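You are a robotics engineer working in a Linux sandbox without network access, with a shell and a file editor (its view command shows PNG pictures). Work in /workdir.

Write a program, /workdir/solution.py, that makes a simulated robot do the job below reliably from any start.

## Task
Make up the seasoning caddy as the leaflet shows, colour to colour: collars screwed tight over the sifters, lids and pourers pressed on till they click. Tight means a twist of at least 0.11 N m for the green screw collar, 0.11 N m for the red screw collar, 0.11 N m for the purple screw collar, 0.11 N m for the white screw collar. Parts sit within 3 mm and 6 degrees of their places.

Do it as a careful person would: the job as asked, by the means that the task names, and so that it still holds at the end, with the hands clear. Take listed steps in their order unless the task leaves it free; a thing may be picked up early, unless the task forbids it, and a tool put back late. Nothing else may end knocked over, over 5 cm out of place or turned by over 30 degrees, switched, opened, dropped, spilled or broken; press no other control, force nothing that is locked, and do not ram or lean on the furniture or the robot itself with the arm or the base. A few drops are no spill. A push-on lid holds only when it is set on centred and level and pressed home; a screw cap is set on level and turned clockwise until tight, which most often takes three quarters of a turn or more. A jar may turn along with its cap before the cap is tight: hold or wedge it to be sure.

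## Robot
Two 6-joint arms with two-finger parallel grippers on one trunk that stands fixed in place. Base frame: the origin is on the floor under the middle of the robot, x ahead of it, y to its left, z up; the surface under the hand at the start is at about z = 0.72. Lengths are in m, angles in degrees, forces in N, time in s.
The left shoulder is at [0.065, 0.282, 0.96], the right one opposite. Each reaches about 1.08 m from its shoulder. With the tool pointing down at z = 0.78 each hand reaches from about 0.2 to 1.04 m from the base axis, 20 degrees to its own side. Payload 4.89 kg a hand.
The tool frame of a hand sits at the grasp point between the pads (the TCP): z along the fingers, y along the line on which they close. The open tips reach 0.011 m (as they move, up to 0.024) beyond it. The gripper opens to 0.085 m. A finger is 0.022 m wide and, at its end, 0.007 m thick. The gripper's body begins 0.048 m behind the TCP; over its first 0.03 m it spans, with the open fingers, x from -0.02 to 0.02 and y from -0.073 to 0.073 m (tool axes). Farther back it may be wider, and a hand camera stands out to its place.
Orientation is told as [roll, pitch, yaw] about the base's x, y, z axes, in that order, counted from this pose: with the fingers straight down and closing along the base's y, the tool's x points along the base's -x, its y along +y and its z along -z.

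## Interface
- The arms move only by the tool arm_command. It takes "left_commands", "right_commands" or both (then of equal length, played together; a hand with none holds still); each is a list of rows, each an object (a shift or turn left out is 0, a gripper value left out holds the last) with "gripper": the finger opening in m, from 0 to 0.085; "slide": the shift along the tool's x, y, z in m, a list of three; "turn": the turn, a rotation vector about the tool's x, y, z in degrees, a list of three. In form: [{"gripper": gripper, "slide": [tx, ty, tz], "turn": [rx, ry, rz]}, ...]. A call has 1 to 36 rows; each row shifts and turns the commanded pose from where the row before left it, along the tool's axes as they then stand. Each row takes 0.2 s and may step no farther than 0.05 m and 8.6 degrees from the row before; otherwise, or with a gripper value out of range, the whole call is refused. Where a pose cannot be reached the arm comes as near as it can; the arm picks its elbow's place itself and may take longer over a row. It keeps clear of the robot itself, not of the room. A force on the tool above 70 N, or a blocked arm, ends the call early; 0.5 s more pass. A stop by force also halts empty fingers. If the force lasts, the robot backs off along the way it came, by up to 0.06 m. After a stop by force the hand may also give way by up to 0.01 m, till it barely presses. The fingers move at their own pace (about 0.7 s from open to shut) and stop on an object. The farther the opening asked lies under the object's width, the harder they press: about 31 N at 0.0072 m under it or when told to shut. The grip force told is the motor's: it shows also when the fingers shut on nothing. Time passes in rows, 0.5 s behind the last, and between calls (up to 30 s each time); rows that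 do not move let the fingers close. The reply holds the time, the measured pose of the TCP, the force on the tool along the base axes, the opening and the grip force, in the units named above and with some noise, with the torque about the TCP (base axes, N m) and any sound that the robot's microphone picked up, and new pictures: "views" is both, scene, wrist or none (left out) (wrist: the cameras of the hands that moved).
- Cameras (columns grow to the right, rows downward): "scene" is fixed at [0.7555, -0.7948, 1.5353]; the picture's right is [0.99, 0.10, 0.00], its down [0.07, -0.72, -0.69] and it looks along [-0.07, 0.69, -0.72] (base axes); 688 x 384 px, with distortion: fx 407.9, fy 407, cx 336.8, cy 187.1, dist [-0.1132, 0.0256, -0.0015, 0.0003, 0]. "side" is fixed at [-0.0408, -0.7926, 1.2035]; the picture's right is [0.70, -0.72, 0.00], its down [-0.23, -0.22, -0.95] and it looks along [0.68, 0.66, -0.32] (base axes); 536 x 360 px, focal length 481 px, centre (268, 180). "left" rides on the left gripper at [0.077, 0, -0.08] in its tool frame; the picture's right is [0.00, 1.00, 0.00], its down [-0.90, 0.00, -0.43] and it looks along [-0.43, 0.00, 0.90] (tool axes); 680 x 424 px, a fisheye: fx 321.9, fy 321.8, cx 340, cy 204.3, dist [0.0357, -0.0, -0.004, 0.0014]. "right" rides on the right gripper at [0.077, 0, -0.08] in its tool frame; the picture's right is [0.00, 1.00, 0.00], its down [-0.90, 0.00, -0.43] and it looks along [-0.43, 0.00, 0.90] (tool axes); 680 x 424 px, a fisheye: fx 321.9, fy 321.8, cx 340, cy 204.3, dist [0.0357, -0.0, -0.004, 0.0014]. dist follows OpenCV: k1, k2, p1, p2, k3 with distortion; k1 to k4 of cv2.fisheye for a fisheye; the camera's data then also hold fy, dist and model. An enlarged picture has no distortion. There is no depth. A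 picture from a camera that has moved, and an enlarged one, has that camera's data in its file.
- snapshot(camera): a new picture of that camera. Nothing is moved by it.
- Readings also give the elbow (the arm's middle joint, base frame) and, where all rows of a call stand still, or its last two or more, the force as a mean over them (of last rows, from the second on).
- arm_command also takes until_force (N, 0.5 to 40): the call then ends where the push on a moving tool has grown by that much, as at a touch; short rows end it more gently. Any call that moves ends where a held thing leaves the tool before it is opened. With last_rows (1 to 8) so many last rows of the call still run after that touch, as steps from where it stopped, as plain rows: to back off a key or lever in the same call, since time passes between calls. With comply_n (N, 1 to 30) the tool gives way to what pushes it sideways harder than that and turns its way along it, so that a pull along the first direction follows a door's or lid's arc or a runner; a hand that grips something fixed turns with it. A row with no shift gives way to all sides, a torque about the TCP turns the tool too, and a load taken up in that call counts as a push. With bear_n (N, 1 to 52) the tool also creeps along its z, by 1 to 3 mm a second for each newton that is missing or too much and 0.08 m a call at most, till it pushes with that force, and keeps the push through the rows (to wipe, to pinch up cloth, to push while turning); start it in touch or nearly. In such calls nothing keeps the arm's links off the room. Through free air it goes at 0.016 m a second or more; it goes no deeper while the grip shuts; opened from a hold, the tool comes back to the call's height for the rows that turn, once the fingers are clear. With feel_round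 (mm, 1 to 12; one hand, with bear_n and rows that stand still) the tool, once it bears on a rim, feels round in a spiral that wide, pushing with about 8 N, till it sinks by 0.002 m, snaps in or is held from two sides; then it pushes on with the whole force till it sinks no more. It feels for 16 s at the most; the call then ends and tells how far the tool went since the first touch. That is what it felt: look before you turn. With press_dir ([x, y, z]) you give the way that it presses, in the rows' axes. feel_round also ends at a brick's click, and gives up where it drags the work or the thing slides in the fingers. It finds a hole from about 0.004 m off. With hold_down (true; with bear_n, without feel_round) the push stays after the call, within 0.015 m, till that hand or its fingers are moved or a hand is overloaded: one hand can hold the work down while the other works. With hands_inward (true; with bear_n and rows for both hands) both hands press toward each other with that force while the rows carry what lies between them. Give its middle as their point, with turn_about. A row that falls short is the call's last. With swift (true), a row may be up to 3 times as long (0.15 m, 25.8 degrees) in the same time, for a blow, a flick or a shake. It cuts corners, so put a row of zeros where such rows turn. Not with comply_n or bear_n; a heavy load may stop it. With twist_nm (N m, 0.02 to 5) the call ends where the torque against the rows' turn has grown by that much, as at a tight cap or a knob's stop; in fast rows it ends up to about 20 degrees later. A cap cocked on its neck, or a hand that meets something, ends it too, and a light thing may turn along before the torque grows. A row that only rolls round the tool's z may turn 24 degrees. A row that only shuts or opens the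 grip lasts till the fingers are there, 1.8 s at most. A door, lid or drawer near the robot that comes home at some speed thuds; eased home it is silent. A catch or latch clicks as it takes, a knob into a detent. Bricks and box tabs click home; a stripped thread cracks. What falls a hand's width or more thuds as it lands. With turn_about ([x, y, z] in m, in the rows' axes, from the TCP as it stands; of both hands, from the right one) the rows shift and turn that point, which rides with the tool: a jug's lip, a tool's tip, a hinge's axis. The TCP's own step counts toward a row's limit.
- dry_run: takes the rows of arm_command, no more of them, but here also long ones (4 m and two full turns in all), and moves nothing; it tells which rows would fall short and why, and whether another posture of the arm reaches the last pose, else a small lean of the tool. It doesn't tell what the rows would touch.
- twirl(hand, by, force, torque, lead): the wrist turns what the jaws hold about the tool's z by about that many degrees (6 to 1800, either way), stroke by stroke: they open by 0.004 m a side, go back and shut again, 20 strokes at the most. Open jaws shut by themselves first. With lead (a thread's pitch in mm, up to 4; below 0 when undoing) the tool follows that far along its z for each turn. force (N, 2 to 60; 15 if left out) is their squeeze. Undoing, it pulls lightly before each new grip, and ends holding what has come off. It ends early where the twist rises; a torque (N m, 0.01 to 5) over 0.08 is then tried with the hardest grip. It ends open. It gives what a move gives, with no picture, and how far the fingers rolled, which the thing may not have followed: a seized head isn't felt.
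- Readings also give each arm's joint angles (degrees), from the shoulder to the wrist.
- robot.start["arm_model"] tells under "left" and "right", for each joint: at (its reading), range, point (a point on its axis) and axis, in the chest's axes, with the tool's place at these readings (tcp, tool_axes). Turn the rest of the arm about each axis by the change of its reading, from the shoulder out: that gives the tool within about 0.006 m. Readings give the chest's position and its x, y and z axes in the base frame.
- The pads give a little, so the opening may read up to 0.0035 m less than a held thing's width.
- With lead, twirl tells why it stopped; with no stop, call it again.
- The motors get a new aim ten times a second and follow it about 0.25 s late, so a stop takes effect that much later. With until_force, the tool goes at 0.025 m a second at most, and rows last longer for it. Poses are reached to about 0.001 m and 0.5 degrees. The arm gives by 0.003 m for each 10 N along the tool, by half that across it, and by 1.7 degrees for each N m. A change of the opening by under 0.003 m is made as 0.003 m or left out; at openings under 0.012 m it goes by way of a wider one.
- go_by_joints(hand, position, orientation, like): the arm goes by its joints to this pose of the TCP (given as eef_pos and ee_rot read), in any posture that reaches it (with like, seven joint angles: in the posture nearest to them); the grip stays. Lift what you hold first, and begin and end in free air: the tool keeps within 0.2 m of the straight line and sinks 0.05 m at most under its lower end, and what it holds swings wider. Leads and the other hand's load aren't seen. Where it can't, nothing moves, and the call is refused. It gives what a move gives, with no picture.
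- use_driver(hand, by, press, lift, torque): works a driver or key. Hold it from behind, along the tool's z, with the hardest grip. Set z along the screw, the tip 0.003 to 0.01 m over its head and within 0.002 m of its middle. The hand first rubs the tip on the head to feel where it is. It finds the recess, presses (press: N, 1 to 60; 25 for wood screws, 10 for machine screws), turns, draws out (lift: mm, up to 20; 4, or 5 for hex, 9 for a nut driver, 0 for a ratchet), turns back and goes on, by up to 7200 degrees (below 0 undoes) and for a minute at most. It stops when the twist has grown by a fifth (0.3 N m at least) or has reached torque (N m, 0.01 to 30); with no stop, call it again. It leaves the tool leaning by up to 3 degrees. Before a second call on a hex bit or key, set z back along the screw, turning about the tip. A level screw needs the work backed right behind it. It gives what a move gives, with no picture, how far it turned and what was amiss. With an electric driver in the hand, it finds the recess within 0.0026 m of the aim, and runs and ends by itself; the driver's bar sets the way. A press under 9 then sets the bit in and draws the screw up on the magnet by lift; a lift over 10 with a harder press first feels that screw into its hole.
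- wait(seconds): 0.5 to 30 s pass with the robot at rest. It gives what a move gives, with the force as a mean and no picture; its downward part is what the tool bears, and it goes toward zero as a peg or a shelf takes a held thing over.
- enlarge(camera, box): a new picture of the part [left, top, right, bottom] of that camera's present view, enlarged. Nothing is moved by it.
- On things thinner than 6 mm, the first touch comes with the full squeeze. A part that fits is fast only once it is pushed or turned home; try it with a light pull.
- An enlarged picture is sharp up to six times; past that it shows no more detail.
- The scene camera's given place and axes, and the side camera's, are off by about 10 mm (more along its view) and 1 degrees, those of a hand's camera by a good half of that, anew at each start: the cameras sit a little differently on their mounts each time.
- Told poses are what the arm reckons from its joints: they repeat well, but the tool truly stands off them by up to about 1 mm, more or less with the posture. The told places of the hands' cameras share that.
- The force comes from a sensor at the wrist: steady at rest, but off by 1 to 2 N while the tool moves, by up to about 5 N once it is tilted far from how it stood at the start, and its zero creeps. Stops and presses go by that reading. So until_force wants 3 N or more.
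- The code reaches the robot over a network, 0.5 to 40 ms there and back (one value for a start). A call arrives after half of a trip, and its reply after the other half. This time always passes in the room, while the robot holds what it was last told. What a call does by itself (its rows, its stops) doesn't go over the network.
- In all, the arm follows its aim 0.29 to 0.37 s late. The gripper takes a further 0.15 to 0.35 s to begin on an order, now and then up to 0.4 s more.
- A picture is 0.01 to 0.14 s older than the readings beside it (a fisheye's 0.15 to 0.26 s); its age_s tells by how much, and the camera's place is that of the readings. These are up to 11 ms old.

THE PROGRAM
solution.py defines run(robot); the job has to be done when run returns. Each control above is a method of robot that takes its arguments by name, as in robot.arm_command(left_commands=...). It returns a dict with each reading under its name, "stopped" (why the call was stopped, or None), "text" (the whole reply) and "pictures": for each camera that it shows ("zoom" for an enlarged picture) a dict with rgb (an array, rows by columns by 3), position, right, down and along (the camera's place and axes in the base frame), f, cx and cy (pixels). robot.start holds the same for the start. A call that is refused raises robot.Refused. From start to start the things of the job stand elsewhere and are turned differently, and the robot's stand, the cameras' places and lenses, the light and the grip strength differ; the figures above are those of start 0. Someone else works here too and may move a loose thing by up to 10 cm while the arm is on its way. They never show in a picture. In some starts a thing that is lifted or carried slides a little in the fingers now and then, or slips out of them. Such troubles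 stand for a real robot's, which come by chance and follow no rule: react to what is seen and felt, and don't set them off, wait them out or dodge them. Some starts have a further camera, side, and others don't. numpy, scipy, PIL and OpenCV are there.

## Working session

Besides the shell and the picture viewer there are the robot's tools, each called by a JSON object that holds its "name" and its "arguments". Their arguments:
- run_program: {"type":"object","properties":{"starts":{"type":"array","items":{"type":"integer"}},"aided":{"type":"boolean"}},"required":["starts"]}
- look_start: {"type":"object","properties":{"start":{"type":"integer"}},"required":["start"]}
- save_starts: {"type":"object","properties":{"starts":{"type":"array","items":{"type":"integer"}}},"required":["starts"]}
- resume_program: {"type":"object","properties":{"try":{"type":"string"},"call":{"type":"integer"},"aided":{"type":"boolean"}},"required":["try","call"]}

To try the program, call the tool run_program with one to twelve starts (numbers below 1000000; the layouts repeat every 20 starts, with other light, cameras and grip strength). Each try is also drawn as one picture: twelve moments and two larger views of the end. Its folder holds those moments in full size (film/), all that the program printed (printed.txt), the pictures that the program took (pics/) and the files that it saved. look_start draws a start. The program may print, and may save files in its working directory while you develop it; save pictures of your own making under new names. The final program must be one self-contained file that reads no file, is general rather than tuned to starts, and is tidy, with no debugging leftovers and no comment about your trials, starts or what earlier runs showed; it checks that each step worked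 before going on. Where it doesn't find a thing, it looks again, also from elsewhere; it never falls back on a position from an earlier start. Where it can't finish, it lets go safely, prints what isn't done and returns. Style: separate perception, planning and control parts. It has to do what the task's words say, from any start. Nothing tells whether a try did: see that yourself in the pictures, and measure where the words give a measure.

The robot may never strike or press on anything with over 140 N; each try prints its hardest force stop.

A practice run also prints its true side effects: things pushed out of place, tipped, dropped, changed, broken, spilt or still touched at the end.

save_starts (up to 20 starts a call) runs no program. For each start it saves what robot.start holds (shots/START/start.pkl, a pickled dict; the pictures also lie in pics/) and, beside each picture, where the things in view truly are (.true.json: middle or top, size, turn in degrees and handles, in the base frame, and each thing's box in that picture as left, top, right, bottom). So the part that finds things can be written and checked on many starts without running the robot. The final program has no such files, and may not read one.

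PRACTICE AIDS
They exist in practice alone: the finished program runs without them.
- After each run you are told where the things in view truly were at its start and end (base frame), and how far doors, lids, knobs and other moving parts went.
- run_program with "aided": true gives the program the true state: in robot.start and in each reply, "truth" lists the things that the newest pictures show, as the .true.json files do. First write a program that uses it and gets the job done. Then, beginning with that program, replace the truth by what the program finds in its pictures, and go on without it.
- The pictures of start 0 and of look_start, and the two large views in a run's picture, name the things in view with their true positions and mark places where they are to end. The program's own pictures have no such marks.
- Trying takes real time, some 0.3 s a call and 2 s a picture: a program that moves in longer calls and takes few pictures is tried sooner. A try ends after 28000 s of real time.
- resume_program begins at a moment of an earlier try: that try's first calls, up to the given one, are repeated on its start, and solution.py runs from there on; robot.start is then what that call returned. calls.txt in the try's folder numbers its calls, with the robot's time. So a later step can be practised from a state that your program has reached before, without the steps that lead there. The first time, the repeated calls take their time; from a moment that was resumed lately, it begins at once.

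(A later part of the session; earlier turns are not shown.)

{"name": "run_program", "arguments": {"starts": [0,1,2,3,4,5,6,7,8,9,10,11], "aided": true}}

```text
start 0: the program ran to its end; ended at 697 s after 392 calls; force stops 0; side effects: none; picture: runs/037_start0/film.png
truly, at the start (base frame, m): oak caddy middle [0.615, -0.1, 0.739], turned -90.0 degrees; oregano jar middle [0.474, -0.22, 0.763], turned 74.0 degrees; steel sifter middle [0.673, 0.199, 0.725], turned -31.0 degrees; chilli jar middle [0.753, -0.336, 0.763], turned -19.0 degrees; steel sifter middle [0.442, -0.01, 0.725], turned -55.0 degrees; garlic jar middle [0.773, -0.208, 0.763], turned -98.0 degrees; steel sifter middle [0.853, 0.234, 0.725], turned 13.0 degrees; parmesan jar middle [0.769, -0.082, 0.763], turned -13.0 degrees; steel sifter middle [0.7, 0.275, 0.725], turned -127.0 degrees; oil cruet middle [0.651, -0.412, 0.783], turned 179.0 degrees; vinegar cruet middle [0.879, -0.443, 0.783], turned -153.0 degrees; green screw collar middle [0.686, 0.127, 0.731], turned 156.0 degrees; green shaker lid middle [0.481, 0.203, 0.725], turned -156.0 degrees; red screw collar middle [0.512, 0.094, 0.731], turned 78.0 degrees; red shaker lid middle [0.863, 0.153, 0.725], turned 10.0 degrees; purple screw collar middle [0.597, 0.083, 0.731], turned 55.0 degrees
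truly, at the end (base frame, m): oak caddy middle [0.615, -0.1, 0.739], turned -90.0 degrees; oregano jar middle [0.573, -0.018, 0.773], turned 90.0 degrees; steel sifter middle [0.673, 0.199, 0.725], turned -31.0 degrees; chilli jar middle [0.573, -0.182, 0.773], turned 0.0 degrees; steel sifter middle [0.442, -0.01, 0.725], turned -55.0 degrees; garlic jar middle [0.655, -0.018, 0.773], turned -90.0 degrees; steel sifter middle [0.853, 0.234, 0.725], turned 13.0 degrees; parmesan jar middle [0.655, -0.182, 0.773], turned 0.0 degrees; steel sifter middle [0.7, 0.275, 0.725], turned -127.0 degrees; oil cruet middle [0.651, -0.412, 0.783], turned 179.0 degrees; vinegar cruet middle [0.879, -0.443, 0.783], turned -153.0 degrees; green screw collar middle [0.551, 0.223, 0.731], turned -44.0 degrees; green shaker lid middle [0.659, -0.103, 0.735], turned 40.0 degrees; red screw collar middle [0.512, 0.094, 0.731], turned 78.0 degrees; red shaker lid middle [0.657, 0.103, 0.725], turned 7.0 degrees; purple screw collar middle [0.621, 0.018, 0.781], turned -93.0 degrees
Traceback (most recent call last):
  File "solution.py", line 2560, in run
    if not attempts(cell, kind, colour): continue
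           ~~~~~~~~^^^^^^^^^^^^^^^^^^^^
  File "solution.py", line 2530, in attempts
    if setback: recover(cell, setback, kind, colour)
                ~~~~~~~^^^^^^^^^^^^^^^^^^^^^^^^^^^^^
  File "solution.py", line 2507, in recover
    return _recover(cell, setback, *a)
  File "solution.py", line 2484, in g
    r = f(cell, *a, **k)
  File "solution.py", line 2321, in recover
    place = scene.place_of(kind, colour)
  File "solution.py", line 1165, in place_of
    return self.seated_thing(BASE_OF[kind], colour).pose.shifted(UP * SEAT_HEIGHTS[kind])
           ~~~~~~~~~~~~~~~~~^^^^^^^^^^^^^^^^^^^^^^^
  File "solution.py", line 1156, in seated_thing
    return Thing(kind, colour if kind != "sifter" else "grey", self.caddy @ self.seated[kind, colour])
                                                                            ~~~~~~~~~~~^^^^^^^^^^^^^^
KeyError: ('collar', 'red')

start 1: the program ran to its end; ended at 1403 s after 901 calls; force stops 0; side effects: none; picture: runs/037_start1/film.png
truly, at the start (base frame, m): oak caddy middle [0.665, -0.1, 0.739], turned -90.0 degrees; oregano jar middle [0.509, -0.171, 0.763], turned -132.0 degrees; steel sifter middle [0.729, 0.093, 0.725], turned -150.0 degrees; chilli jar middle [0.631, -0.427, 0.763], turned 154.0 degrees; steel sifter middle [0.791, 0.102, 0.725], turned -91.0 degrees; garlic jar middle [0.742, -0.393, 0.763], turned 24.0 degrees; steel sifter middle [0.4, 0.161, 0.725], turned 86.0 degrees; parmesan jar middle [0.487, -0.046, 0.763], turned 34.0 degrees; steel sifter middle [0.803, 0.039, 0.725], turned 78.0 degrees; oil cruet middle [0.438, -0.296, 0.783], turned -63.0 degrees; vinegar cruet middle [0.818, -0.302, 0.783], turned -52.0 degrees; green screw collar middle [0.737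, 0.219, 0.731], turned 100.0 degrees; green shaker lid middle [0.639, 0.196, 0.725], turned -162.0 degrees; red screw collar middle [0.544, 0.112, 0.731], turned -89.0 degrees; red shaker lid middle [0.474, 0.042, 0.725], turned -47.0 degrees; purple screw collar middle [0.826, -0.158, 0.731], turned 92.0 degrees
truly, at the end (base frame, m): oak caddy middle [0.665, -0.1, 0.739], turned -90.0 degrees; oregano jar middle [0.623, -0.018, 0.773], turned -180.0 degrees; steel sifter middle [0.508, -0.172, 0.725], turned 179.0 degrees; chilli jar middle [0.624, -0.182, 0.773], turned 180.0 degrees; steel sifter middle [0.639, 0.019, 0.772], turned -84.0 degrees; garlic jar middle [0.706, -0.019, 0.773], turned -1.0 degrees; steel sifter middle [0.4, 0.161, 0.725], turned 86.0 degrees; parmesan jar middle [0.705, -0.183, 0.773], turned 0.0 degrees; steel sifter middle [0.803, 0.039, 0.725], turned 78.0 degrees; oil cruet middle [0.438, -0.296, 0.783], turned -63.0 degrees; vinegar cruet middle [0.818, -0.302, 0.783], turned -52.0 degrees; green screw collar middle [0.737, 0.219, 0.731], turned 100.0 degrees; green shaker lid middle [0.639, 0.196, 0.725], turned -162.0 degrees; red screw collar middle [0.543, 0.112, 0.731], turned -63.0 degrees; red shaker lid middle [0.42, 0.004, 0.725], turned 86.0 degrees; purple screw collar middle [0.741, -0.393, 0.731], turned -55.0 degrees

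start 2: the program ran to its end; ended at 1162 s after 657 calls; force stops 0; side effects: caddy collar garlic on the floor; picture: runs/037_start2/film.png
truly, at the start (base frame, m): oak caddy middle [0.615, -0.2, 0.739], turned -90.0 degrees; oregano jar middle [0.452, -0.121, 0.763], turned 14.0 degrees; steel sifter middle [0.76, -0.218, 0.725], turned 86.0 degrees; chilli jar middle [0.443, -0.213, 0.763], turned -85.0 degrees; steel sifter middle [0.761, -0.088, 0.725], turned 91.0 degrees; garlic jar middle [0.627, -0.436, 0.763], turned 13.0 degrees; steel sifter middle [0.362, 0.083, 0.725], turned -121.0 degrees; parmesan jar middle [0.456, -0.457, 0.763], turned -126.0 degrees; steel sifter middle [0.621, -0.023, 0.725], turned 99.0 degrees; oil cruet middle [0.722, -0.517, 0.783], turned 164.0 degrees; vinegar cruet middle [0.75, -0.399, 0.783], turned -72.0 degrees; green screw collar middle [0.85, 0.087, 0.731], turned -2.0 degrees; green shaker lid middle [0.763, 0.066, 0.725], turned 138.0 degrees; red screw collar middle [0.449, 0.034, 0.731], turned -100.0 degrees; red shaker lid middle [0.687, 0.14, 0.725], turned 125.0 degrees; purple screw collar middle [0.715, -0.019, 0.731], turned 56.0 degrees
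truly, at the end (base frame, m):

start 3: the program ran to its end; ended at 1463 s after 884 calls; force stops 0; side effects: none; picture: runs/037_start3/film.png
truly, at the start (base frame, m): oak caddy middle [0.615, -0.1, 0.739], turned -90.0 degrees; oregano jar middle [0.391, -0.239, 0.763], turned -134.0 degrees; steel sifter middle [0.454, -0.115, 0.725], turned -76.0 degrees; chilli jar middle [0.658, -0.285, 0.763], turned 29.0 degrees; steel sifter middle [0.333, 0.099, 0.725], turned 69.0 degrees; garlic jar middle [0.519, -0.28, 0.763], turned -143.0 degrees; steel sifter middle [0.722, 0.18, 0.725], turned 97.0 degrees; parmesan jar middle [0.551, -0.431, 0.763], turned 78.0 degrees; steel sifter middle [0.81, 0.179, 0.725], turned 96.0 degrees; oil cruet middle [0.688, -0.431, 0.783], turned 134.0 degrees; vinegar cruet middle [0.738, -0.32, 0.783], turned -71.0 degrees; green screw collar middle [0.402, 0.211, 0.731], turned 35.0 degrees; green shaker lid middle [0.584, 0.16, 0.725], turned -155.0 degrees; red screw collar middle [0.502, 0.261, 0.731], turned 90.0 degrees; red shaker lid middle [0.744, 0.102, 0.725], turned 29.0 degrees; purple screw collar middle [0.775, 0.026, 0.731], turned 162.0 degrees
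truly, at the end (base frame, m):

start 4: the program ran to its end; ended at 1516 s after 828 calls; force stops 0; side effects: none; picture: runs/037_start4/film.png
truly, at the start (base frame, m): oak caddy middle [0.516, -0.091, 0.739], turned -88.0 degrees; oregano jar middle [0.367, -0.385, 0.763], turned 124.0 degrees; steel sifter middle [0.244, 0.109, 0.725], turned 8.0 degrees; chilli jar middle [0.749, -0.368, 0.763], turned 72.0 degrees; steel sifter middle [0.566, 0.1, 0.725], turned 82.0 degrees; garlic jar middle [0.301, -0.279, 0.763], turned 86.0 degrees; steel sifter middle [0.352, 0.046, 0.725], turned 124.0 degrees; parmesan jar middle [0.504, -0.362, 0.763], turned -58.0 degrees; steel sifter middle [0.447, 0.1, 0.725], turned -10.0 degrees; oil cruet middle [0.601, -0.391, 0.783], turned -107.0 degrees; vinegar cruet middle [0.321, -0.158, 0.783], turned -138.0 degrees; green screw collar middle [0.349, 0.165, 0.731], turned -159.0 degrees; green shaker lid middle [0.636, 0.158, 0.725], turned 0.0 degrees; red screw collar middle [0.444, 0.195, 0.731], turned 82.0 degrees; red shaker lid middle [0.605, 0.233, 0.725], turned -44.0 degrees; purple screw collar middle [0.835, 0.186, 0.731], turned 48.0 degrees
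truly, at the end (base frame, m): oak caddy middle [0.516, -0.091, 0.739], turned -88.0 degrees; oregano jar middle [0.472, -0.01, 0.773], turned 92.0 degrees; steel sifter middle [0.559, -0.172, 0.813], turned -53.0 degrees; chilli jar middle [0.476, -0.174, 0.773], turned -89.0 degrees; steel sifter middle [0.566, 0.1, 0.725], turned 82.0 degrees; garlic jar middle [0.554, -0.008, 0.773], turned -179.0 degrees; steel sifter middle [0.352, 0.046, 0.725], turned 124.0 degrees; parmesan jar middle [0.559, -0.172, 0.773], turned -88.0 degrees; steel sifter middle [0.519, -0.197, 0.763], turned 44.0 degrees; oil cruet middle [0.601, -0.391, 0.783], turned -107.0 degrees; vinegar cruet middle [0.321, -0.158, 0.783], turned -138.0 degrees; green screw collar middle [0.593, -0.104, 0.769], turned 159.0 degrees; green shaker lid middle [0.447, 0.1, 0.725], turned -50.0 degrees; red screw collar middle [0.444, 0.195, 0.731], turned 82.0 degrees; red shaker lid middle [0.503, -0.362, 0.725], turned -10.0 degrees; purple screw collar middle [0.554, -0.079, 0.753], turned 55.0 degrees

start 5: the program ran to its end; ended at 1406 s after 890 calls; force stops 0; side effects: none; picture: runs/037_start5/film.png
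truly, at the start (base frame, m): oak caddy middle [0.679, -0.126, 0.739], turned -85.0 degrees; oregano jar middle [0.483, -0.177, 0.763], turned 13.0 degrees; steel sifter middle [0.746, 0.102, 0.725], turned 55.0 degrees; chilli jar middle [0.513, -0.331, 0.763], turned -80.0 degrees; steel sifter middle [0.612, 0.254, 0.725], turned -139.0 degrees; garlic jar middle [0.825, -0.166, 0.763], turned -102.0 degrees; steel sifter middle [0.929, 0.207, 0.725], turned -110.0 degrees; parmesan jar middle [0.527, -0.09, 0.763], turned 60.0 degrees; steel sifter middle [0.86, 0.216, 0.725], turned 108.0 degrees; oil cruet middle [0.632, -0.347, 0.783], turned 51.0 degrees; vinegar cruet middle [0.81, -0.351, 0.783], turned -156.0 degrees; green screw collar middle [0.779, 0.236, 0.731], turned -51.0 degrees; green shaker lid middle [0.676, 0.293, 0.725], turned 90.0 degrees; red screw collar middle [0.515, 0.133, 0.731], turned -69.0 degrees; red shaker lid middle [0.678, 0.082, 0.725], turned -76.0 degrees; purple screw collar middle [0.822, 0.028, 0.731], turned 2.0 degrees
truly, at the end (base frame, m): oak caddy middle [0.679, -0.126, 0.739], turned -85.0 degrees; oregano jar middle [0.631, -0.048, 0.773], turned 5.0 degrees; steel sifter middle [0.526, -0.091, 0.725], turned -88.0 degrees; chilli jar middle [0.645, -0.211, 0.773], turned -85.0 degrees; steel sifter middle [0.612, 0.254, 0.725], turned -139.0 degrees; garlic jar middle [0.712, -0.041, 0.773], turned -84.0 degrees; steel sifter middle [0.929, 0.207, 0.725], turned -110.0 degrees; parmesan jar middle [0.726, -0.204, 0.773], turned 5.0 degrees; steel sifter middle [0.86, 0.216, 0.725], turned 108.0 degrees; oil cruet middle [0.632, -0.347, 0.783], turned 51.0 degrees; vinegar cruet middle [0.81, -0.351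, 0.783], turned -156.0 degrees; green screw collar middle [0.779, 0.236, 0.731], turned -51.0 degrees; green shaker lid middle [0.825, -0.166, 0.725], turned 93.0 degrees; red screw collar middle [0.515, 0.133, 0.731], turned -69.0 degrees; red shaker lid middle [0.677, 0.081, 0.725], turned 105.0 degrees; purple screw collar middle [0.513, -0.331, 0.731], turned -164.0 degrees

start 6: the program ran to its end; ended at 1547 s after 944 calls; force stops 0; side effects: none; picture: runs/037_start6/film.png
truly, at the start (base frame, m): oak caddy middle [0.612, -0.044, 0.739], turned -89.0 degrees; oregano jar middle [0.43, -0.236, 0.763], turned -88.0 degrees; steel sifter middle [0.682, 0.212, 0.725], turned -87.0 degrees; chilli jar middle [0.756, -0.172, 0.763], turned 98.0 degrees; steel sifter middle [0.934, 0.295, 0.725], turned -36.0 degrees; garlic jar middle [0.635, -0.269, 0.763], turned -25.0 degrees; steel sifter middle [0.616, 0.219, 0.725], turned 100.0 degrees; parmesan jar middle [0.441, -0.106, 0.763], turned -5.0 degrees; steel sifter middle [0.712, 0.273, 0.725], turned -70.0 degrees; oil cruet middle [0.506, -0.364, 0.783], turned -57.0 degrees; vinegar cruet middle [0.763, -0.365, 0.783], turned 173.0 degrees; green screw collar middle [0.383, 0.16, 0.731], turned 72.0 degrees; green shaker lid middle [0.494, 0.167, 0.725], turned 84.0 degrees; red screw collar middle [0.615, 0.138, 0.731], turned 103.0 degrees; red shaker lid middle [0.53, 0.264, 0.725], turned 145.0 degrees; purple screw collar middle [0.758, -0.051, 0.731], turned 33.0 degrees
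truly, at the end (base frame, m): oak caddy middle [0.612, -0.044, 0.739], turned -89.0 degrees; oregano jar middle [0.569, 0.037, 0.773], turned -89.0 degrees; steel sifter middle [0.635, -0.27, 0.725], turned 9.0 degrees; chilli jar middle [0.573, -0.128, 0.773], turned 91.0 degrees; steel sifter middle [0.934, 0.295, 0.725], turned -36.0 degrees; garlic jar middle [0.651, 0.038, 0.773], turned 1.0 degrees; steel sifter middle [0.656, -0.122, 0.735], turned 107.0 degrees; parmesan jar middle [0.475, -0.19, 0.744], turned 60.0 degrees; steel sifter middle [0.712, 0.273, 0.725], turned -70.0 degrees; oil cruet middle [0.506, -0.364, 0.783], turned -57.0 degrees; vinegar cruet middle [0.763, -0.365, 0.783], turned 173.0 degrees; green screw collar middle [0.383, 0.16, 0.731], turned 72.0 degrees; green shaker lid middle [0.613, 0.039, 0.779], turned 103.0 degrees; red screw collar middle [0.615, 0.138, 0.731], turned 103.0 degrees; red shaker lid middle [0.642, -0.122, 0.756], turned 109.0 degrees; purple screw collar middle [0.44, -0.107, 0.744], turned 138.0 degrees
The right arm could not withdraw: the right arm was stopped: stopped in row 3 (right hand): the held thing left the tool; the commanded pose is now the measured one.

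start 7: the program ran to its end; ended at 1278 s after 749 calls; force stops 0; side effects: none; picture: runs/037_start7/film.png
truly, at the start (base frame, m): oak caddy middle [0.442, -0.205, 0.739], turned -21.0 degrees; oregano jar middle [0.657, -0.33, 0.763], turned 86.0 degrees; steel sifter middle [0.794, 0.093, 0.725], turned -178.0 degrees; chilli jar middle [0.454, -0.54, 0.763], turned 13.0 degrees; steel sifter middle [0.849, 0.117, 0.725], turned -178.0 degrees; garlic jar middle [0.395, -0.418, 0.763], turned 146.0 degrees; steel sifter middle [0.564, 0.047, 0.725], turned 52.0 degrees; parmesan jar middle [0.523, -0.45, 0.763], turned -102.0 degrees; steel sifter middle [0.656, 0.083, 0.725], turned -99.0 degrees; oil cruet middle [0.754, -0.505, 0.783], turned -22.0 degrees; vinegar cruet middle [0.711, -0.41, 0.783], turned -102.0 degrees; green screw collar middle [0.681, -0.085, 0.731], turned 161.0 degrees; green shaker lid middle [0.462, -0.009, 0.725], turned -18.0 degrees; red screw collar middle [0.506, 0.118, 0.731], turned -79.0 degrees; red shaker lid middle [0.397, 0.067, 0.725], turned 15.0 degrees; purple screw collar middle [0.378, -0.031, 0.731], turned 96.0 degrees
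truly, at the end (base frame, m): oak caddy middle [0.442, -0.205, 0.739], turned -21.0 degrees; oregano jar middle [0.35, -0.213, 0.773], turned 158.0 degrees; steel sifter middle [0.58, -0.048, 0.725], turned -134.0 degrees; chilli jar middle [0.502, -0.273, 0.773], turned -22.0 degrees; steel sifter middle [0.849, 0.117, 0.725], turned -178.0 degrees; garlic jar middle [0.381, -0.137, 0.773], turned -111.0 degrees; steel sifter middle [0.564, 0.047, 0.725], turned 52.0 degrees; parmesan jar middle [0.525, -0.542, 0.744], turned 98.0 degrees; steel sifter middle [0.43, -0.251, 0.735], turned -154.0 degrees; oil cruet middle [0.754, -0.505, 0.783], turned -22.0 degrees; vinegar cruet middle [0.711, -0.41, 0.783], turned -102.0 degrees; green screw collar middle [0.555, -0.476, 0.731], turned -145.0 degrees; green shaker lid middle [0.596, -0.396, 0.725], turned -95.0 degrees; red screw collar middle [0.544, -0.201, 0.753], turned 46.0 degrees; red shaker lid middle [0.659, -0.329, 0.725], turned 137.0 degrees; purple screw collar middle [0.378, -0.031, 0.731], turned 96.0 degrees

start 8: the program ran to its end; ended at 1186 s after 751 calls; force stops 0; side effects: caddy sifter on the floor; picture: runs/037_start8/film.png
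truly, at the start (base frame, m): oak caddy middle [0.565, -0.05, 0.739], turned -90.0 degrees; oregano jar middle [0.397, -0.042, 0.763], turned -158.0 degrees; steel sifter middle [0.277, 0.071, 0.725], turned 159.0 degrees; chilli jar middle [0.718, -0.329, 0.763], turned -144.0 degrees; steel sifter middle [0.795, 0.232, 0.725], turned -105.0 degrees; garlic jar middle [0.384, -0.136, 0.763], turned -31.0 degrees; steel sifter middle [0.692, 0.283, 0.725], turned -148.0 degrees; parmesan jar middle [0.483, -0.301, 0.763], turned -98.0 degrees; steel sifter middle [0.576, 0.211, 0.725], turned 5.0 degrees; oil cruet middle [0.656, -0.247, 0.783], turned 34.0 degrees; vinegar cruet middle [0.561, -0.329, 0.783], turned 41.0 degrees; green screw collar middle [0.343, 0.296, 0.731], turned 54.0 degrees; green shaker lid middle [0.717, 0.067, 0.725], turned -53.0 degrees; red screw collar middle [0.594, 0.283, 0.731], turned -164.0 degrees; red shaker lid middle [0.404, 0.066, 0.725], turned 26.0 degrees; purple screw collar middle [0.727, 0.136, 0.731], turned 90.0 degrees
truly, at the end (base frame, m): oak caddy middle [0.565, -0.05, 0.739], turned -90.0 degrees; oregano jar middle [0.524, 0.032, 0.773], turned -180.0 degrees; steel sifter middle [0.166, -1.84, 0.005], turned 28.0 degrees; chilli jar middle [0.525, -0.132, 0.773], turned 180.0 degrees; steel sifter middle [0.795, 0.232, 0.725], turned -105.0 degrees; garlic jar middle [0.605, 0.032, 0.773], turned -91.0 degrees; steel sifter middle [0.692, 0.283, 0.725], turned -148.0 degrees; parmesan jar middle [0.605, -0.131, 0.773], turned -90.0 degrees; steel sifter middle [0.404, 0.066, 0.725], turned 136.0 degrees; oil cruet middle [0.656, -0.247, 0.783], turned 34.0 degrees; vinegar cruet middle [0.561, -0.329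, 0.783], turned 41.0 degrees; green screw collar middle [0.573, -0.071, 0.782], turned -101.0 degrees; green shaker lid middle [0.715, 0.063, 0.725], turned -52.0 degrees; red screw collar middle [0.594, 0.283, 0.731], turned -164.0 degrees; red shaker lid middle [0.554, -0.238, 0.725], turned 148.0 degrees; purple screw collar middle [0.384, -0.135, 0.731], turned -161.0 degrees

start 9: the program ran to its end; ended at 1338 s after 808 calls; force stops 0; side effects: none; picture: runs/037_start9/film.png
truly, at the start (base frame, m): oak caddy middle [0.526, -0.056, 0.739], turned -87.0 degrees; oregano jar middle [0.316, -0.047, 0.763], turned -4.0 degrees; steel sifter middle [0.558, 0.219, 0.725], turned -120.0 degrees; chilli jar middle [0.334, -0.37, 0.763], turned 70.0 degrees; steel sifter middle [0.778, 0.281, 0.725], turned -120.0 degrees; garlic jar middle [0.482, -0.322, 0.763], turned 173.0 degrees; steel sifter middle [0.481, 0.306, 0.725], turned -77.0 degrees; parmesan jar middle [0.538, -0.248, 0.763], turned -2.0 degrees; steel sifter middle [0.693, 0.247, 0.725], turned -170.0 degrees; oil cruet middle [0.556, -0.367, 0.783], turned 99.0 degrees; vinegar cruet middle [0.618, -0.264, 0.783], turned -123.0 degrees; green screw collar middle [0.437, 0.222, 0.731], turned 113.0 degrees; green shaker lid middle [0.33, 0.179, 0.725], turned 102.0 degrees; red screw collar middle [0.521, 0.141, 0.731], turned -135.0 degrees; red shaker lid middle [0.639, 0.152, 0.725], turned 158.0 degrees; purple screw collar middle [0.676, -0.007, 0.731], turned -156.0 degrees
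truly, at the end (base frame, m): oak caddy middle [0.526, -0.056, 0.739], turned -87.0 degrees; oregano jar middle [0.481, 0.024, 0.773], turned -87.0 degrees; steel sifter middle [0.516, 0.293, 0.725], turned 52.0 degrees; chilli jar middle [0.488, -0.139, 0.773], turned 93.0 degrees; steel sifter middle [0.739, -0.332, 0.725], turned -179.0 degrees; garlic jar middle [0.562, 0.027, 0.773], turned -177.0 degrees; steel sifter middle [0.481, 0.306, 0.725], turned -77.0 degrees; parmesan jar middle [0.57, -0.137, 0.773], turned 2.0 degrees; steel sifter middle [0.693, 0.247, 0.725], turned -170.0 degrees; oil cruet middle [0.556, -0.367, 0.783], turned 99.0 degrees; vinegar cruet middle [0.618, -0.264, 0.783], turned -123.0 degrees; green screw collar middle [0.339, -0.156, 0.731], turned 73.0 degrees; green shaker lid middle [0.33, 0.179, 0.725], turned 102.0 degrees; red screw collar middle [0.521, 0.141, 0.731], turned -135.0 degrees; red shaker lid middle [0.388, -0.284, 0.725], turned 103.0 degrees; purple screw collar middle [0.673, -0.001, 0.731], turned -151.0 degrees

start 10: the program ran to its end; ended at 1715 s after 883 calls; force stops 0; side effects: none; picture: runs/037_start10/film.png
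truly, at the start (base frame, m): oak caddy middle [0.515, -0.1, 0.739], turned -90.0 degrees; oregano jar middle [0.448, -0.381, 0.763], turned -43.0 degrees; steel sifter middle [0.596, 0.233, 0.725], turned 94.0 degrees; chilli jar middle [0.48, -0.294, 0.763], turned -11.0 degrees; steel sifter middle [0.246, 0.164, 0.725], turned 158.0 degrees; garlic jar middle [0.652, -0.333, 0.763], turned 110.0 degrees; steel sifter middle [0.335, 0.151, 0.725], turned -65.0 degrees; parmesan jar middle [0.266, -0.222, 0.763], turned 1.0 degrees; steel sifter middle [0.666, 0.198, 0.725], turned 179.0 degrees; oil cruet middle [0.636, -0.416, 0.783], turned 167.0 degrees; vinegar cruet middle [0.668, -0.048, 0.783], turned -127.0 degrees; green screw collar middle [0.681, 0.121, 0.731], turned 85.0 degrees; green shaker lid middle [0.575, 0.126, 0.725], turned 117.0 degrees; red screw collar middle [0.47, 0.253, 0.731], turned 0.0 degrees; red shaker lid middle [0.37, -0.048, 0.725], turned -48.0 degrees; purple screw collar middle [0.752, 0.218, 0.731], turned 16.0 degrees
truly, at the end (base frame, m): oak caddy middle [0.515, -0.1, 0.739], turned -90.0 degrees; oregano jar middle [0.474, -0.018, 0.773], turned -90.0 degrees; steel sifter middle [0.596, 0.233, 0.725], turned 94.0 degrees; chilli jar middle [0.474, -0.182, 0.773], turned -90.0 degrees; steel sifter middle [0.479, -0.295, 0.725], turned -89.0 degrees; garlic jar middle [0.556, -0.018, 0.773], turned 0.0 degrees; steel sifter middle [0.461, -0.028, 0.821], turned -94.0 degrees; parmesan jar middle [0.556, -0.182, 0.773], turned 0.0 degrees; steel sifter middle [0.666, 0.198, 0.725], turned 179.0 degrees; oil cruet middle [0.636, -0.416, 0.783], turned 167.0 degrees; vinegar cruet middle [0.668, -0.048, 0.783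], turned -127.0 degrees; green screw collar middle [0.34, 0.084, 0.731], turned -95.0 degrees; green shaker lid middle [0.521, -0.171, 0.779], turned 99.0 degrees; red screw collar middle [0.557, -0.091, 0.752], turned 146.0 degrees; red shaker lid middle [0.37, -0.048, 0.725], turned -48.0 degrees; purple screw collar middle [0.604, -0.49, 0.731], turned 179.0 degrees

start 11: the program ran to its end; ended at 1089 s after 678 calls; force stops 0; side effects: none; picture: runs/037_start11/film.png
truly, at the start (base frame, m): oak caddy middle [0.518, -0.105, 0.739], turned -92.0 degrees; oregano jar middle [0.53, -0.29, 0.763], turned -87.0 degrees; steel sifter middle [0.287, 0.051, 0.725], turned -108.0 degrees; chilli jar middle [0.491, -0.384, 0.763], turned -55.0 degrees; steel sifter middle [0.354, -0.057, 0.725], turned -140.0 degrees; garlic jar middle [0.288, -0.277, 0.763], turned 130.0 degrees; steel sifter middle [0.344, 0.255, 0.725], turned -81.0 degrees; parmesan jar middle [0.376, -0.365, 0.763], turned 152.0 degrees; steel sifter middle [0.744, 0.172, 0.725], turned -54.0 degrees; oil cruet middle [0.598, -0.393, 0.783], turned 143.0 degrees; vinegar cruet middle [0.662, -0.264, 0.783], turned -49.0 degrees; green screw collar middle [0.631, 0.196, 0.731], turned 65.0 degrees; green shaker lid middle [0.529, 0.147, 0.725], turned -113.0 degrees; red screw collar middle [0.425, 0.221, 0.731], turned -51.0 degrees; red shaker lid middle [0.666, -0.126, 0.725], turned -119.0 degrees; purple screw collar middle [0.532, 0.247, 0.731], turned -80.0 degrees
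truly, at the end (base frame, m): oak caddy middle [0.518, -0.105, 0.739], turned -92.0 degrees; oregano jar middle [0.48, -0.02, 0.773], turned -92.0 degrees; steel sifter middle [0.287, 0.051, 0.725], turned -108.0 degrees; chilli jar middle [0.474, -0.185, 0.773], turned -92.0 degrees; steel sifter middle [0.624, -0.308, 0.725], turned -146.0 degrees; garlic jar middle [0.562, -0.025, 0.773], turned 88.0 degrees; steel sifter middle [0.748, -0.379, 0.725], turned -15.0 degrees; parmesan jar middle [0.556, -0.188, 0.773], turned 178.0 degrees; steel sifter middle [0.744, 0.172, 0.725], turned -54.0 degrees; oil cruet middle [0.598, -0.393, 0.783], turned 143.0 degrees; vinegar cruet middle [0.662, -0.264, 0.783], turned -49.0 degrees; green screw collar middle [0.372, 0.067, 0.731], turned 98.0 degrees; green shaker lid middle [0.518, -0.039, 0.78], turned -82.0 degrees; red screw collar middle [0.425, 0.221, 0.731], turned -51.0 degrees; red shaker lid middle [0.323, -0.124, 0.725], turned -83.0 degrees; purple screw collar middle [0.491, -0.384, 0.731], turned -62.0 degrees
```

```bash
cd /workdir; for s in 0 1 2 3 4 5 6 7 8 9 10 11; do grep -h -E "^(TRIAL|RESULT)" runs/037_start$s/trace.txt | paste - - | sed "s/^TRIAL//; s/RESULT [0-9]* [a-z]* \?[a-z]*//" | sed "s/^/$s /"; done; grep -h -E "left the tool" runs/037_start[67]/trace.txt | cut -c1-200
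```

```text
0  purple collar [-85.9, 33.5, 157.3] 59	 [([-106, 5, 61], 90)] FAILED
0  green collar [-104.4, -14.5, 165.4] 71	 [([-323, -64, 11], 180)] FAILED
0  green lid [-49.2, 51.6, 167.1] 83	 [([3, 44, 15], 0)] FAILED
1  sifter [109.9, -63.4, 161.8] 71	[([158, -65, 5], 0)] OK
1  sifter [43.3, 72.8, 164.8] 81	[([43, 73, 43], 0)] OK
1  purple collar [97.2, 61.1, 168.9] 98	 [([122, 186, 11], 180)] OK
1  red collar [87.5, -34.2, 161.7] 120	 [([149, 23, 24], 90)] OK
1  sifter [-94.9, -6.6, 161.9] 138	[([-119, -26, 52], 55)] FAILED
1  red lid [-103.0, 69.5, 164.8] 165	 [([-102, 177, 5], 0)] OK
2  sifter [-85.7, -26.5, 169.7] 59	[([-102, -12, 56], 84)] FAILED
2  sifter [95.7, 35.2, 163.8] 71	[([-102, -12, 56], 84), ([99, 33, 101], 0)] FAILED
2  red lid [-48.2, -35.5, 164.1] 83	 [([14, -45, 30], 51)] FAILED
2  sifter [-64.1, -23.3, 152.6] 111	[([-99, -15, 56], 84), ([9, 44, 15], 180), ([100, 34, 101], 0)] FAILED
2  purple collar [-126.3, -17.8, 173.7] 123	 [([-1526, -497, -709], 180)] FAILED
2  green collar [65.7, -6.6, 158.0] 139	 [] FAILED
3  purple collar [-89.6, -8.5, 159.2] 59	 [([-32, 158, 23], 90)] OK
3  sifter [61.7, 69.9, 159.2] 92	[([96, 193, 5], 0)] OK
3  green collar [57.4, 48.0, 164.9] 106	 [([-33, 40, 49], 0)] OK
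3  red collar [69.7, -89.6, 165.7] 119	 [([75, -181, 11], 180)] OK
3  green lid [68.5, -33.8, 165.3] 137	 [([-3, -43, 15], 180)] FAILED
3  red lid [54.8, 18.8, 162.4] 149	 [([26, -5, 43], 180)] OK
4  sifter [96.8, 41.1, 169.3] 67	[([81, 40, 93], 0)] FAILED
4  green collar [75.2, 45.2, 166.8] 79	 [([12, 66, 49], 180)] FAILED
4  red lid [-81.8, -75.9, 160.0] 109	 [([-98, -146, 5], 180)] OK
4  purple collar [-67.5, 43.6, 174.0] 131	 [([-11, 39, 33], 117)] FAILED
4  sifter [86.4, -9.1, 158.0] 143	[([82, 41, 93], 0), ([106, 0, 43], 0)] FAILED
4  green lid [87.1, -47.1, 164.1] 167	 [([148, -137, 5], 0)] OK
5  purple collar [-94.9, 48.7, 168.4] 59	 [([-165, 76, 11], 180)] OK
5  sifter [62.9, 70.7, 152.6] 81	[([25, 167, 5], 0)] OK
5  sifter [-46.6, 5.4, 154.5] 91	[([-47, 5, 43], 0)] OK
5  red lid [95.7, -46.6, 168.3] 108	 [([203, 50, 5], 180)] OK
5  green lid [-94.1, 63.6, 163.5] 134	 [([-76, 181, 5], 180)] OK
5  sifter [-93.3, 74.0, 159.0] 156	[([-141, 187, 5], 0)] OK
6  sifter [90.9, 53.2, 159.1] 64	[([79, 43, 15], 0)] FAILED
6  sifter [72.9, 90.4, 170.6] 104	[([73, 124, 5], 180), ([79, 43, 15], 0)] OK
6  sifter [99.2, 6.7, 158.9] 121	[([100, 6, 43], 0), ([79, 43, 15], 0)] OK
6  purple collar [96.0, -45.9, 159.4] 150	 [([183, -22, 24], 90)] FAILED
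6  green lid [-81.7, -9.2, 160.5] 171	 [([-82, 2, 59], 85)] FAILED
6  red lid [78.1, 26.8, 150.7] 183	 [([79, 29, 36], 28)] FAILED
7  red collar [90.9, -16.6, 165.6] 63	 [([94, 39, 33], 112)] FAILED
7  green lid [96.3, 9.2, 169.7] 75	 [([97, 4, 49], 16)] OK
7  red lid [75.6, -75.3, 162.5] 96	 [([68, -114, 5], 180)] OK
7  sifter [-60.7, -4.1, 159.4] 114	[([6, -48, 15], 0)] FAILED
7  green collar [95.8, -34.8, 157.2] 126	 [([205, -212, 11], 180)] FAILED
7  sifter [78.0, -47.9, 153.0] 138	[([71, 196, 5], 0), ([6, -48, 15], 0)] FAILED
8  red lid [84.9, 26.2, 159.7] 59	 [([104, -4, 60], 90)] FAILED
8  purple collar [-99.4, 23.7, 160.7] 77	 [([-260, -111, 17], 156)] OK
8  green collar [79.4, -33.4, 172.6] 106	 [([21, 8, 62], 90)] FAILED
8  sifter [-116.0, 50.2, 165.2] 118	[([-179, 134, 5], 0)] OK
8  sifter [106.5, -45.9, 152.1] 128	[([205, -109, 5], 180)] OK
8  sifter [100.5, -57.1, 163.5] 145	[([1790, -397, -715], 0)] FAILED
9  green collar [70.1, 63.4, 168.2] 63	 [([-23, 190, 20], 139)] OK
9  red lid [-92.8, -18.1, 167.2] 91	 [([-189, 12, 27], 180)] OK
9  sifter [-76.4, -36.3, 151.7] 127	[([-19, -165, 5], 0)] OK
9  sifter [-105.1, -50.7, 153.8] 137	[([-350, 5, 5], 0)] FAILED
9  sifter [59.5, 52.1, 155.8] 153	[([-350, 5, 5], 0), ([-30, 60, 43], 0)] OK
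10  purple collar [86.6, -15.9, 175.6] 68	 [([390, 89, 11], 179)] FAILED
10  sifter [-73.7, -52.7, 168.1] 80	[([-72, -54, 101], 0)] FAILED
10  green collar [60.3, -69.1, 158.1] 92	 [([-36, -203, 11], 180)] OK
10  red collar [-77.1, -36.3, 159.1] 110	 [([-68, 5, 62], 90)] FAILED
10  green lid [77.0, -26.8, 166.9] 164	 [([71, 6, 59], 90)] FAILED
10  sifter [-96.1, 6.9, 165.8] 176	[([-221, -76, 5], 180), ([-72, -54, 101], 0)] OK
11  green lid [-74.1, 7.0, 169.1] 67	 [([-65, -3, 60], 112)] FAILED
11  purple collar [-107.3, 84.2, 175.9] 79	 [([-226, 133, 11], 180)] OK
11  sifter [102.0, 55.5, 156.1] 97	[([199, 114, 5], 180)] FAILED
11  red lid [93.4, 30.9, 162.2] 112	 [([214, 24, 5], 0)] OK
11  green collar [95.5, -32.7, 164.3] 122	 [([217, 21, 11], 0)] OK
11  sifter [85.1, -26.5, 162.0] 132	[([265, 240, 5], 0)] FAILED
    170.3 arm_command {} [441.0, -105.9, 925.6] F [-0.4, 0.2, -1.1] T [-0.05, -0.02, -0.01] w 0.0391 ['stopped in row 7 (right hand): the held thing left the tool']
# 170.3 recover the right arm was stopped: stopped in row 7 (right hand): the held thing left the tool; the commanded pose is now the measured one jar white
    1547.0 arm_command {} [579.6, -125.7, 855.5] F [0.6, -0.4, -1.1] T [0.02, 0.11, 0.0] w 0.0528 ['stopped in row 3 (right hand): the held thing left the tool']
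    160.7 arm_command {} [523.4, -449.2, 919.0] F [0.1, 0.0, -0.5] T [0.01, -0.01, -0.02] w 0.0392 ['stopped in row 6 (right hand): the held thing left the tool']
# 160.7 recover the right arm was stopped: stopped in row 6 (right hand): the held thing left the tool; the commanded pose is now the measured one jar white
```

```bash
cd /workdir; f(){ awk -v a="$2" -v b="$3" '$0~a{p=1} p{print} p&&$0~b{exit}' runs/037_start$1/trace.txt | grep -v -E "^ pic.*(caddy|hand)" | sed -E 's/  loose ([0-9]+) \[(.{0,130}).*/loose \1 \2/' | cut -c1-230; }; echo ---6; f 6 "^# 170.3 recover" "work_on jar purple"; echo ---7; f 7 "^# 160.7 recover" "work_on jar purple"
```

```text
---6
# 170.3 recover the right arm was stopped: stopped in row 7 (right hand): the held thing left the tool; the commanded pose is now the measured one jar white
# 171.8 look_round white jar
loose 20 'white collar 0.432 0.060 0.97', 'yellow pourer(l) 0.540 -0.228 1.00', 'white jar(l) 0.475 -0.201 1.12', 'green jar 0.423 -0.240 1
# 184.2 work_on jar white
# 184.2 recover the white jar is not where it was jar white
# 184.2 look_round white jar
loose 20 'yellow pourer(l) 0.541 -0.228 1.03', 'purple jar 0.636 -0.269 1.17', 'yellow cruet 0.507 -0.364 1.19', 'white jar(l) 0.475 -0.201
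# 206.0 work_on jar white
# 206.0 recover the white jar is not where it was jar white
# 206.0 look_round white jar
loose 20 'yellow pourer(l) 0.541 -0.228 1.01', 'purple jar 0.636 -0.269 1.16', 'yellow cruet 0.507 -0.364 1.19', 'white jar(l) 0.475 -0.201
# 229.9 work_on jar purple
---7
# 160.7 recover the right arm was stopped: stopped in row 6 (right hand): the held thing left the tool; the commanded pose is now the measured one jar white
# 162.2 look_round white jar
loose 20 'white jar(l) 0.525 -0.543 1.20', 'green jar 0.657 -0.329 1.36', 'purple jar 0.395 -0.417 1.39', 'red jar 0.454 -0.539 1.47', 'yel
# 174.5 work_on jar white
# 174.5 recover the white jar is not where it was jar white
# 174.5 look_round white jar
loose 20 'white jar(l) 0.525 -0.543 1.14', 'purple jar 0.395 -0.418 1.33', 'red jar 0.454 -0.540 1.34', 'green jar 0.657 -0.329 1.36', 'yel
# 200.0 work_on jar white
# 200.0 recover the white jar is not where it was jar white
# 200.0 look_round white jar
loose 20 'white jar(l) 0.525 -0.543 1.09', 'purple jar 0.395 -0.417 1.29', 'red jar 0.454 -0.540 1.34', 'green jar 0.657 -0.329 1.36', 'yel
# 220.1 work_on jar purple
```

```bash
cd /workdir; f(){ awk -v a="$2" -v b="$3" '$0~a{p=1} p{print} p&&$0~b{exit}' runs/037_start$1/trace.txt | grep -v -E "^ pic.*(caddy|hand)|STATE" | sed -E 's/  loose ([0-9]+) \[(.{0,130}).*/loose \1 \2/' | cut -c1-200; }; echo ---6; f 6 "^TRIAL.* 150$" "^RESULT"; echo ---11; f 11 "^TRIAL.* 97$" "^RESULT"; echo ---4;  f 4 "^TRIAL.* 79$" "^RESULT"; echo ---4;  f 4 "^TRIAL.* 143$" "^RESULT"
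```

```text
---6
TRIAL purple collar [96.0, -45.9, 159.4] 150
# 1086.0 look_round purple collar
loose 17 'white collar(l) 0.471 -0.213 0.99', 'yellow pourer(l) 0.527 -0.228 1.01', 'purple collar(l) 0.592 -0.227 1.25', 'sifter 0.635 -0.
# 1110.4 take right purple collar ([591.0, -225.7, 758.6], -42, 'lean', 0)
 pic 153 table purple collar [600.5, -234.8, 743.5] d [0.3, -0.7] 0.0 q 0.83
 pic 154 table purple collar [600.4, -234.5, 743.5] d [-0.1, 0.3] 0.0 q 0.86
# 1128.4 put_down right 0.0
    1142.9 arm_command {'until_force': 8} [462.5, -161.7, 805.8] F [-0.2, -0.4, -0.2] T [0.05, 0.0, 0.03] w 0.0456 ['stopped in row 6 (right hand): UF']
SETBACK the right arm was stopped: stopped in row 6 (right hand): the force on the tool changed by as much as was asked; the commanded pose now lies on the row's line, as far along as the tool got
# 1142.9 recover the right arm was stopped: stopped in row 6 (right hand): the force on the tool changed by as much as was asked; the commanded pose now lies on the row's line, as far along as the too
# 1142.9 look_round purple collar
loose 16 'yellow pourer(l) 0.526 -0.228 1.06', 'white collar(l) 0.471 -0.213 0.99', 'sifter 0.635 -0.269 1.63', 'sifter 0.662 -0.121 0.68',
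# 1156.0 put_down right
    1176.5 arm_command {'until_force': 4} [439.0, -108.2, 757.0] F [0.3, -0.8, 0.6] T [0.13, 0.06, 0.01] w 0.0452 ['stopped in row 11 (right hand): UF']
# 1179.6 take right purple collar ([431.7, -116.4, 754.7], 49, 'lean', -35)
 pic 160 table purple collar [448.0, -97.9, 743.5] d [-0.2, -0.2] -0.2 q 0.89
    1191.3 arm_command {'until_force': 5} [431.7, -116.6, 774.4] F [0.7, 1.0, -1.4] T [-0.08, 0.05, -0.04] w 0.0547 ['stopped in row 9 (right hand): UF']
SETBACK the purple collar is not where it was
# 1191.3 recover the purple collar is not where it was collar purple
# 1191.3 look_round purple collar
loose 17 'yellow pourer(l) 0.527 -0.228 1.01', 'white collar 0.432 0.060 1.06', 'purple collar(l) 0.441 -0.107 1.18', 'white collar(l) 0.47
# 1203.6 take right purple collar ([431.4, -116.9, 754.7], 48, 'lean', -35)
 pic 164 table purple collar [447.9, -97.7, 743.5] d [-0.0, 0.5] -0.0 q 0.89
    1222.3 arm_command {'until_force': 5} [432.1, -115.3, 761.9] F [0.1, 1.1, -1.6] T [-0.06, -0.04, -0.08] w 0.0547 ['stopped in row 12 (right hand): UF']
SETBACK the purple collar is not where it was
# 1222.3 recover the purple collar is not where it was collar purple
# 1222.3 look_round purple collar
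loose 17 'yellow pourer(l) 0.526 -0.228 1.01', 'white collar 0.432 0.060 1.04', 'purple collar(l) 0.441 -0.107 1.15', 'white collar(l) 0.47
RESULT 150 purple collar [([183, -22, 24], 90)] FAILED
---11
TRIAL sifter [102.0, 55.5, 156.1] 97
# 688.7 look_round sifter
loose 15 'sifter(o) 0.624 -0.308 0.99', 'brown cruet 0.662 -0.264 0.99', 'red lid 0.667 -0.126 1.51', 'purple collar 0.492 -0.384 1.12', 'b
SETBACK the sifter is not where it was
# 711.8 recover the sifter is not where it was sifter white
# 711.8 look_round sifter
loose 15 'brown cruet 0.662 -0.264 1.02', 'sifter(o) 0.624 -0.308 1.11', 'yellow pourer(l) 0.726 -0.435 1.17', 'yellow cruet 0.598 -0.393 1
SETBACK the sifter is not where it was
# 729.9 recover the sifter is not where it was sifter white
# 729.9 look_round sifter
loose 15 'brown cruet 0.663 -0.264 1.03', 'sifter(o) 0.624 -0.308 1.11', 'yellow pourer(l) 0.726 -0.435 1.20', 'yellow cruet 0.598 -0.393 1
SETBACK the sifter is not where it was
# 747.7 recover the sifter is not where it was sifter white
# 747.7 look_round sifter
loose 15 'brown cruet 0.663 -0.264 1.02', 'sifter(o) 0.624 -0.308 1.12', 'yellow pourer(l) 0.726 -0.435 1.19', 'yellow cruet 0.598 -0.393 1
RESULT 97 sifter [([199, 114, 5], 180)] FAILED
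---4
TRIAL green collar [75.2, 45.2, 166.8] 79
# 542.2 look_round green collar
loose 14 'brown pourer(l) 0.602 -0.312 1.20', 'yellow pourer(l) 0.651 -0.035 1.27', 'brown cruet 0.320 -0.158 1.16', 'purple collar 0.835 0
  odd 82 ['green collar t180 h0 [12.1, 66.4, 49.0] 1.32']
# 581.5 take right green collar ([584.0, -95.7, 783.9], -105, 'lean', -35)
 pic 85 table green collar [582.4, -101.6, 780.0] d [-0.1, -0.3] 0.0 q 0.95
 pic 86 table green collar [582.3, -101.9, 780.0] d [-0.1, -0.3] 0.0 q 0.94
SETBACK the green collar is not where it was
# 621.7 recover the green collar is not where it was collar green
# 621.7 look_round green collar
loose 14 'yellow pourer(l) 0.651 -0.035 1.22', 'brown pourer(l) 0.602 -0.312 1.20', 'brown cruet 0.320 -0.158 1.16', 'purple collar 0.835 0
  odd 90 ['green collar t180 h0 [12.0, 66.3, 49.0] 1.34']
# 653.3 take right green collar ([583.9, -95.5, 783.9], -105, 'lean', -35)
 pic 93 table green collar [582.7, -101.5, 780.0] d [0.3, -0.4] 0.0 q 0.94
 pic 94 table green collar [582.6, -101.5, 780.0] d [-0.1, 0.0] 0.0 q 0.92
SETBACK the green collar is not where it was
# 691.8 recover the green collar is not where it was collar green
# 691.8 look_round green collar
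loose 14 'yellow pourer(l) 0.651 -0.035 1.23', 'brown pourer(l) 0.602 -0.312 1.20', 'brown cruet 0.320 -0.158 1.16', 'purple collar 0.835 0
  odd 98 ['green collar t180 h0 [12.3, 66.3, 49.0] 1.42']
# 743.0 take right green collar ([583.9, -95.8, 783.9], -105, 'lean', -35)
 pic 101 table green collar [582.7, -101.5, 780.0] d [0.3, -0.1] 0.0 q 0.97
 pic 102 table green collar [582.2, -102.2, 780.0] d [-0.5, -0.6] 0.0 q 0.95
SETBACK the green collar is not where it was
# 783.1 recover the green collar is not where it was collar green
# 783.1 look_round green collar
loose 14 'yellow pourer(l) 0.651 -0.035 1.22', 'brown pourer(l) 0.602 -0.312 1.20', 'brown cruet 0.320 -0.158 1.16', 'purple collar 0.835 0
RESULT 79 green collar [([12, 66, 49], 180)] FAILED
---4
TRIAL sifter [86.4, -9.1, 158.0] 143
# 1236.8 look_round sifter
loose 12 'yellow pourer(l) 0.651 -0.035 1.15', 'brown pourer(l) 0.602 -0.312 1.23', 'purple lid 0.365 -0.044 1.70', 'sifter 0.567 0.100 1.7
  odd 146 ['sifter t0 h0 [105.8, -0.2, 43.5] 1.47']
SETBACK the sifter is not where it was
# 1273.4 recover the sifter is not where it was sifter white
# 1273.4 look_round sifter
loose 12 'yellow pourer(l) 0.651 -0.035 1.15', 'brown pourer(l) 0.602 -0.312 1.22', 'red lid 0.504 -0.362 1.32', 'purple lid 0.366 -0.044 1
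  odd 152 ['sifter t0 h0 [105.9, 0.0, 43.5] 1.42']
SETBACK the sifter is not where it was
# 1317.0 recover the sifter is not where it was sifter white
# 1317.0 look_round sifter
loose 12 'yellow pourer(l) 0.651 -0.035 1.12', 'brown pourer(l) 0.602 -0.312 1.22', 'red lid 0.504 -0.362 1.32', 'purple lid 0.365 -0.044 1
  odd 158 ['sifter t0 h0 [105.6, -0.1, 43.5] 1.41']
SETBACK the sifter is not where it was
# 1369.5 recover the sifter is not where it was sifter white
# 1369.5 look_round sifter
loose 12 'yellow pourer(l) 0.651 -0.035 1.14', 'brown pourer(l) 0.602 -0.312 1.23', 'red lid 0.503 -0.362 1.32', 'purple lid 0.365 -0.044 1
RESULT 143 sifter [([82, 41, 93], 0), ([106, 0, 43], 0)] FAILED
```

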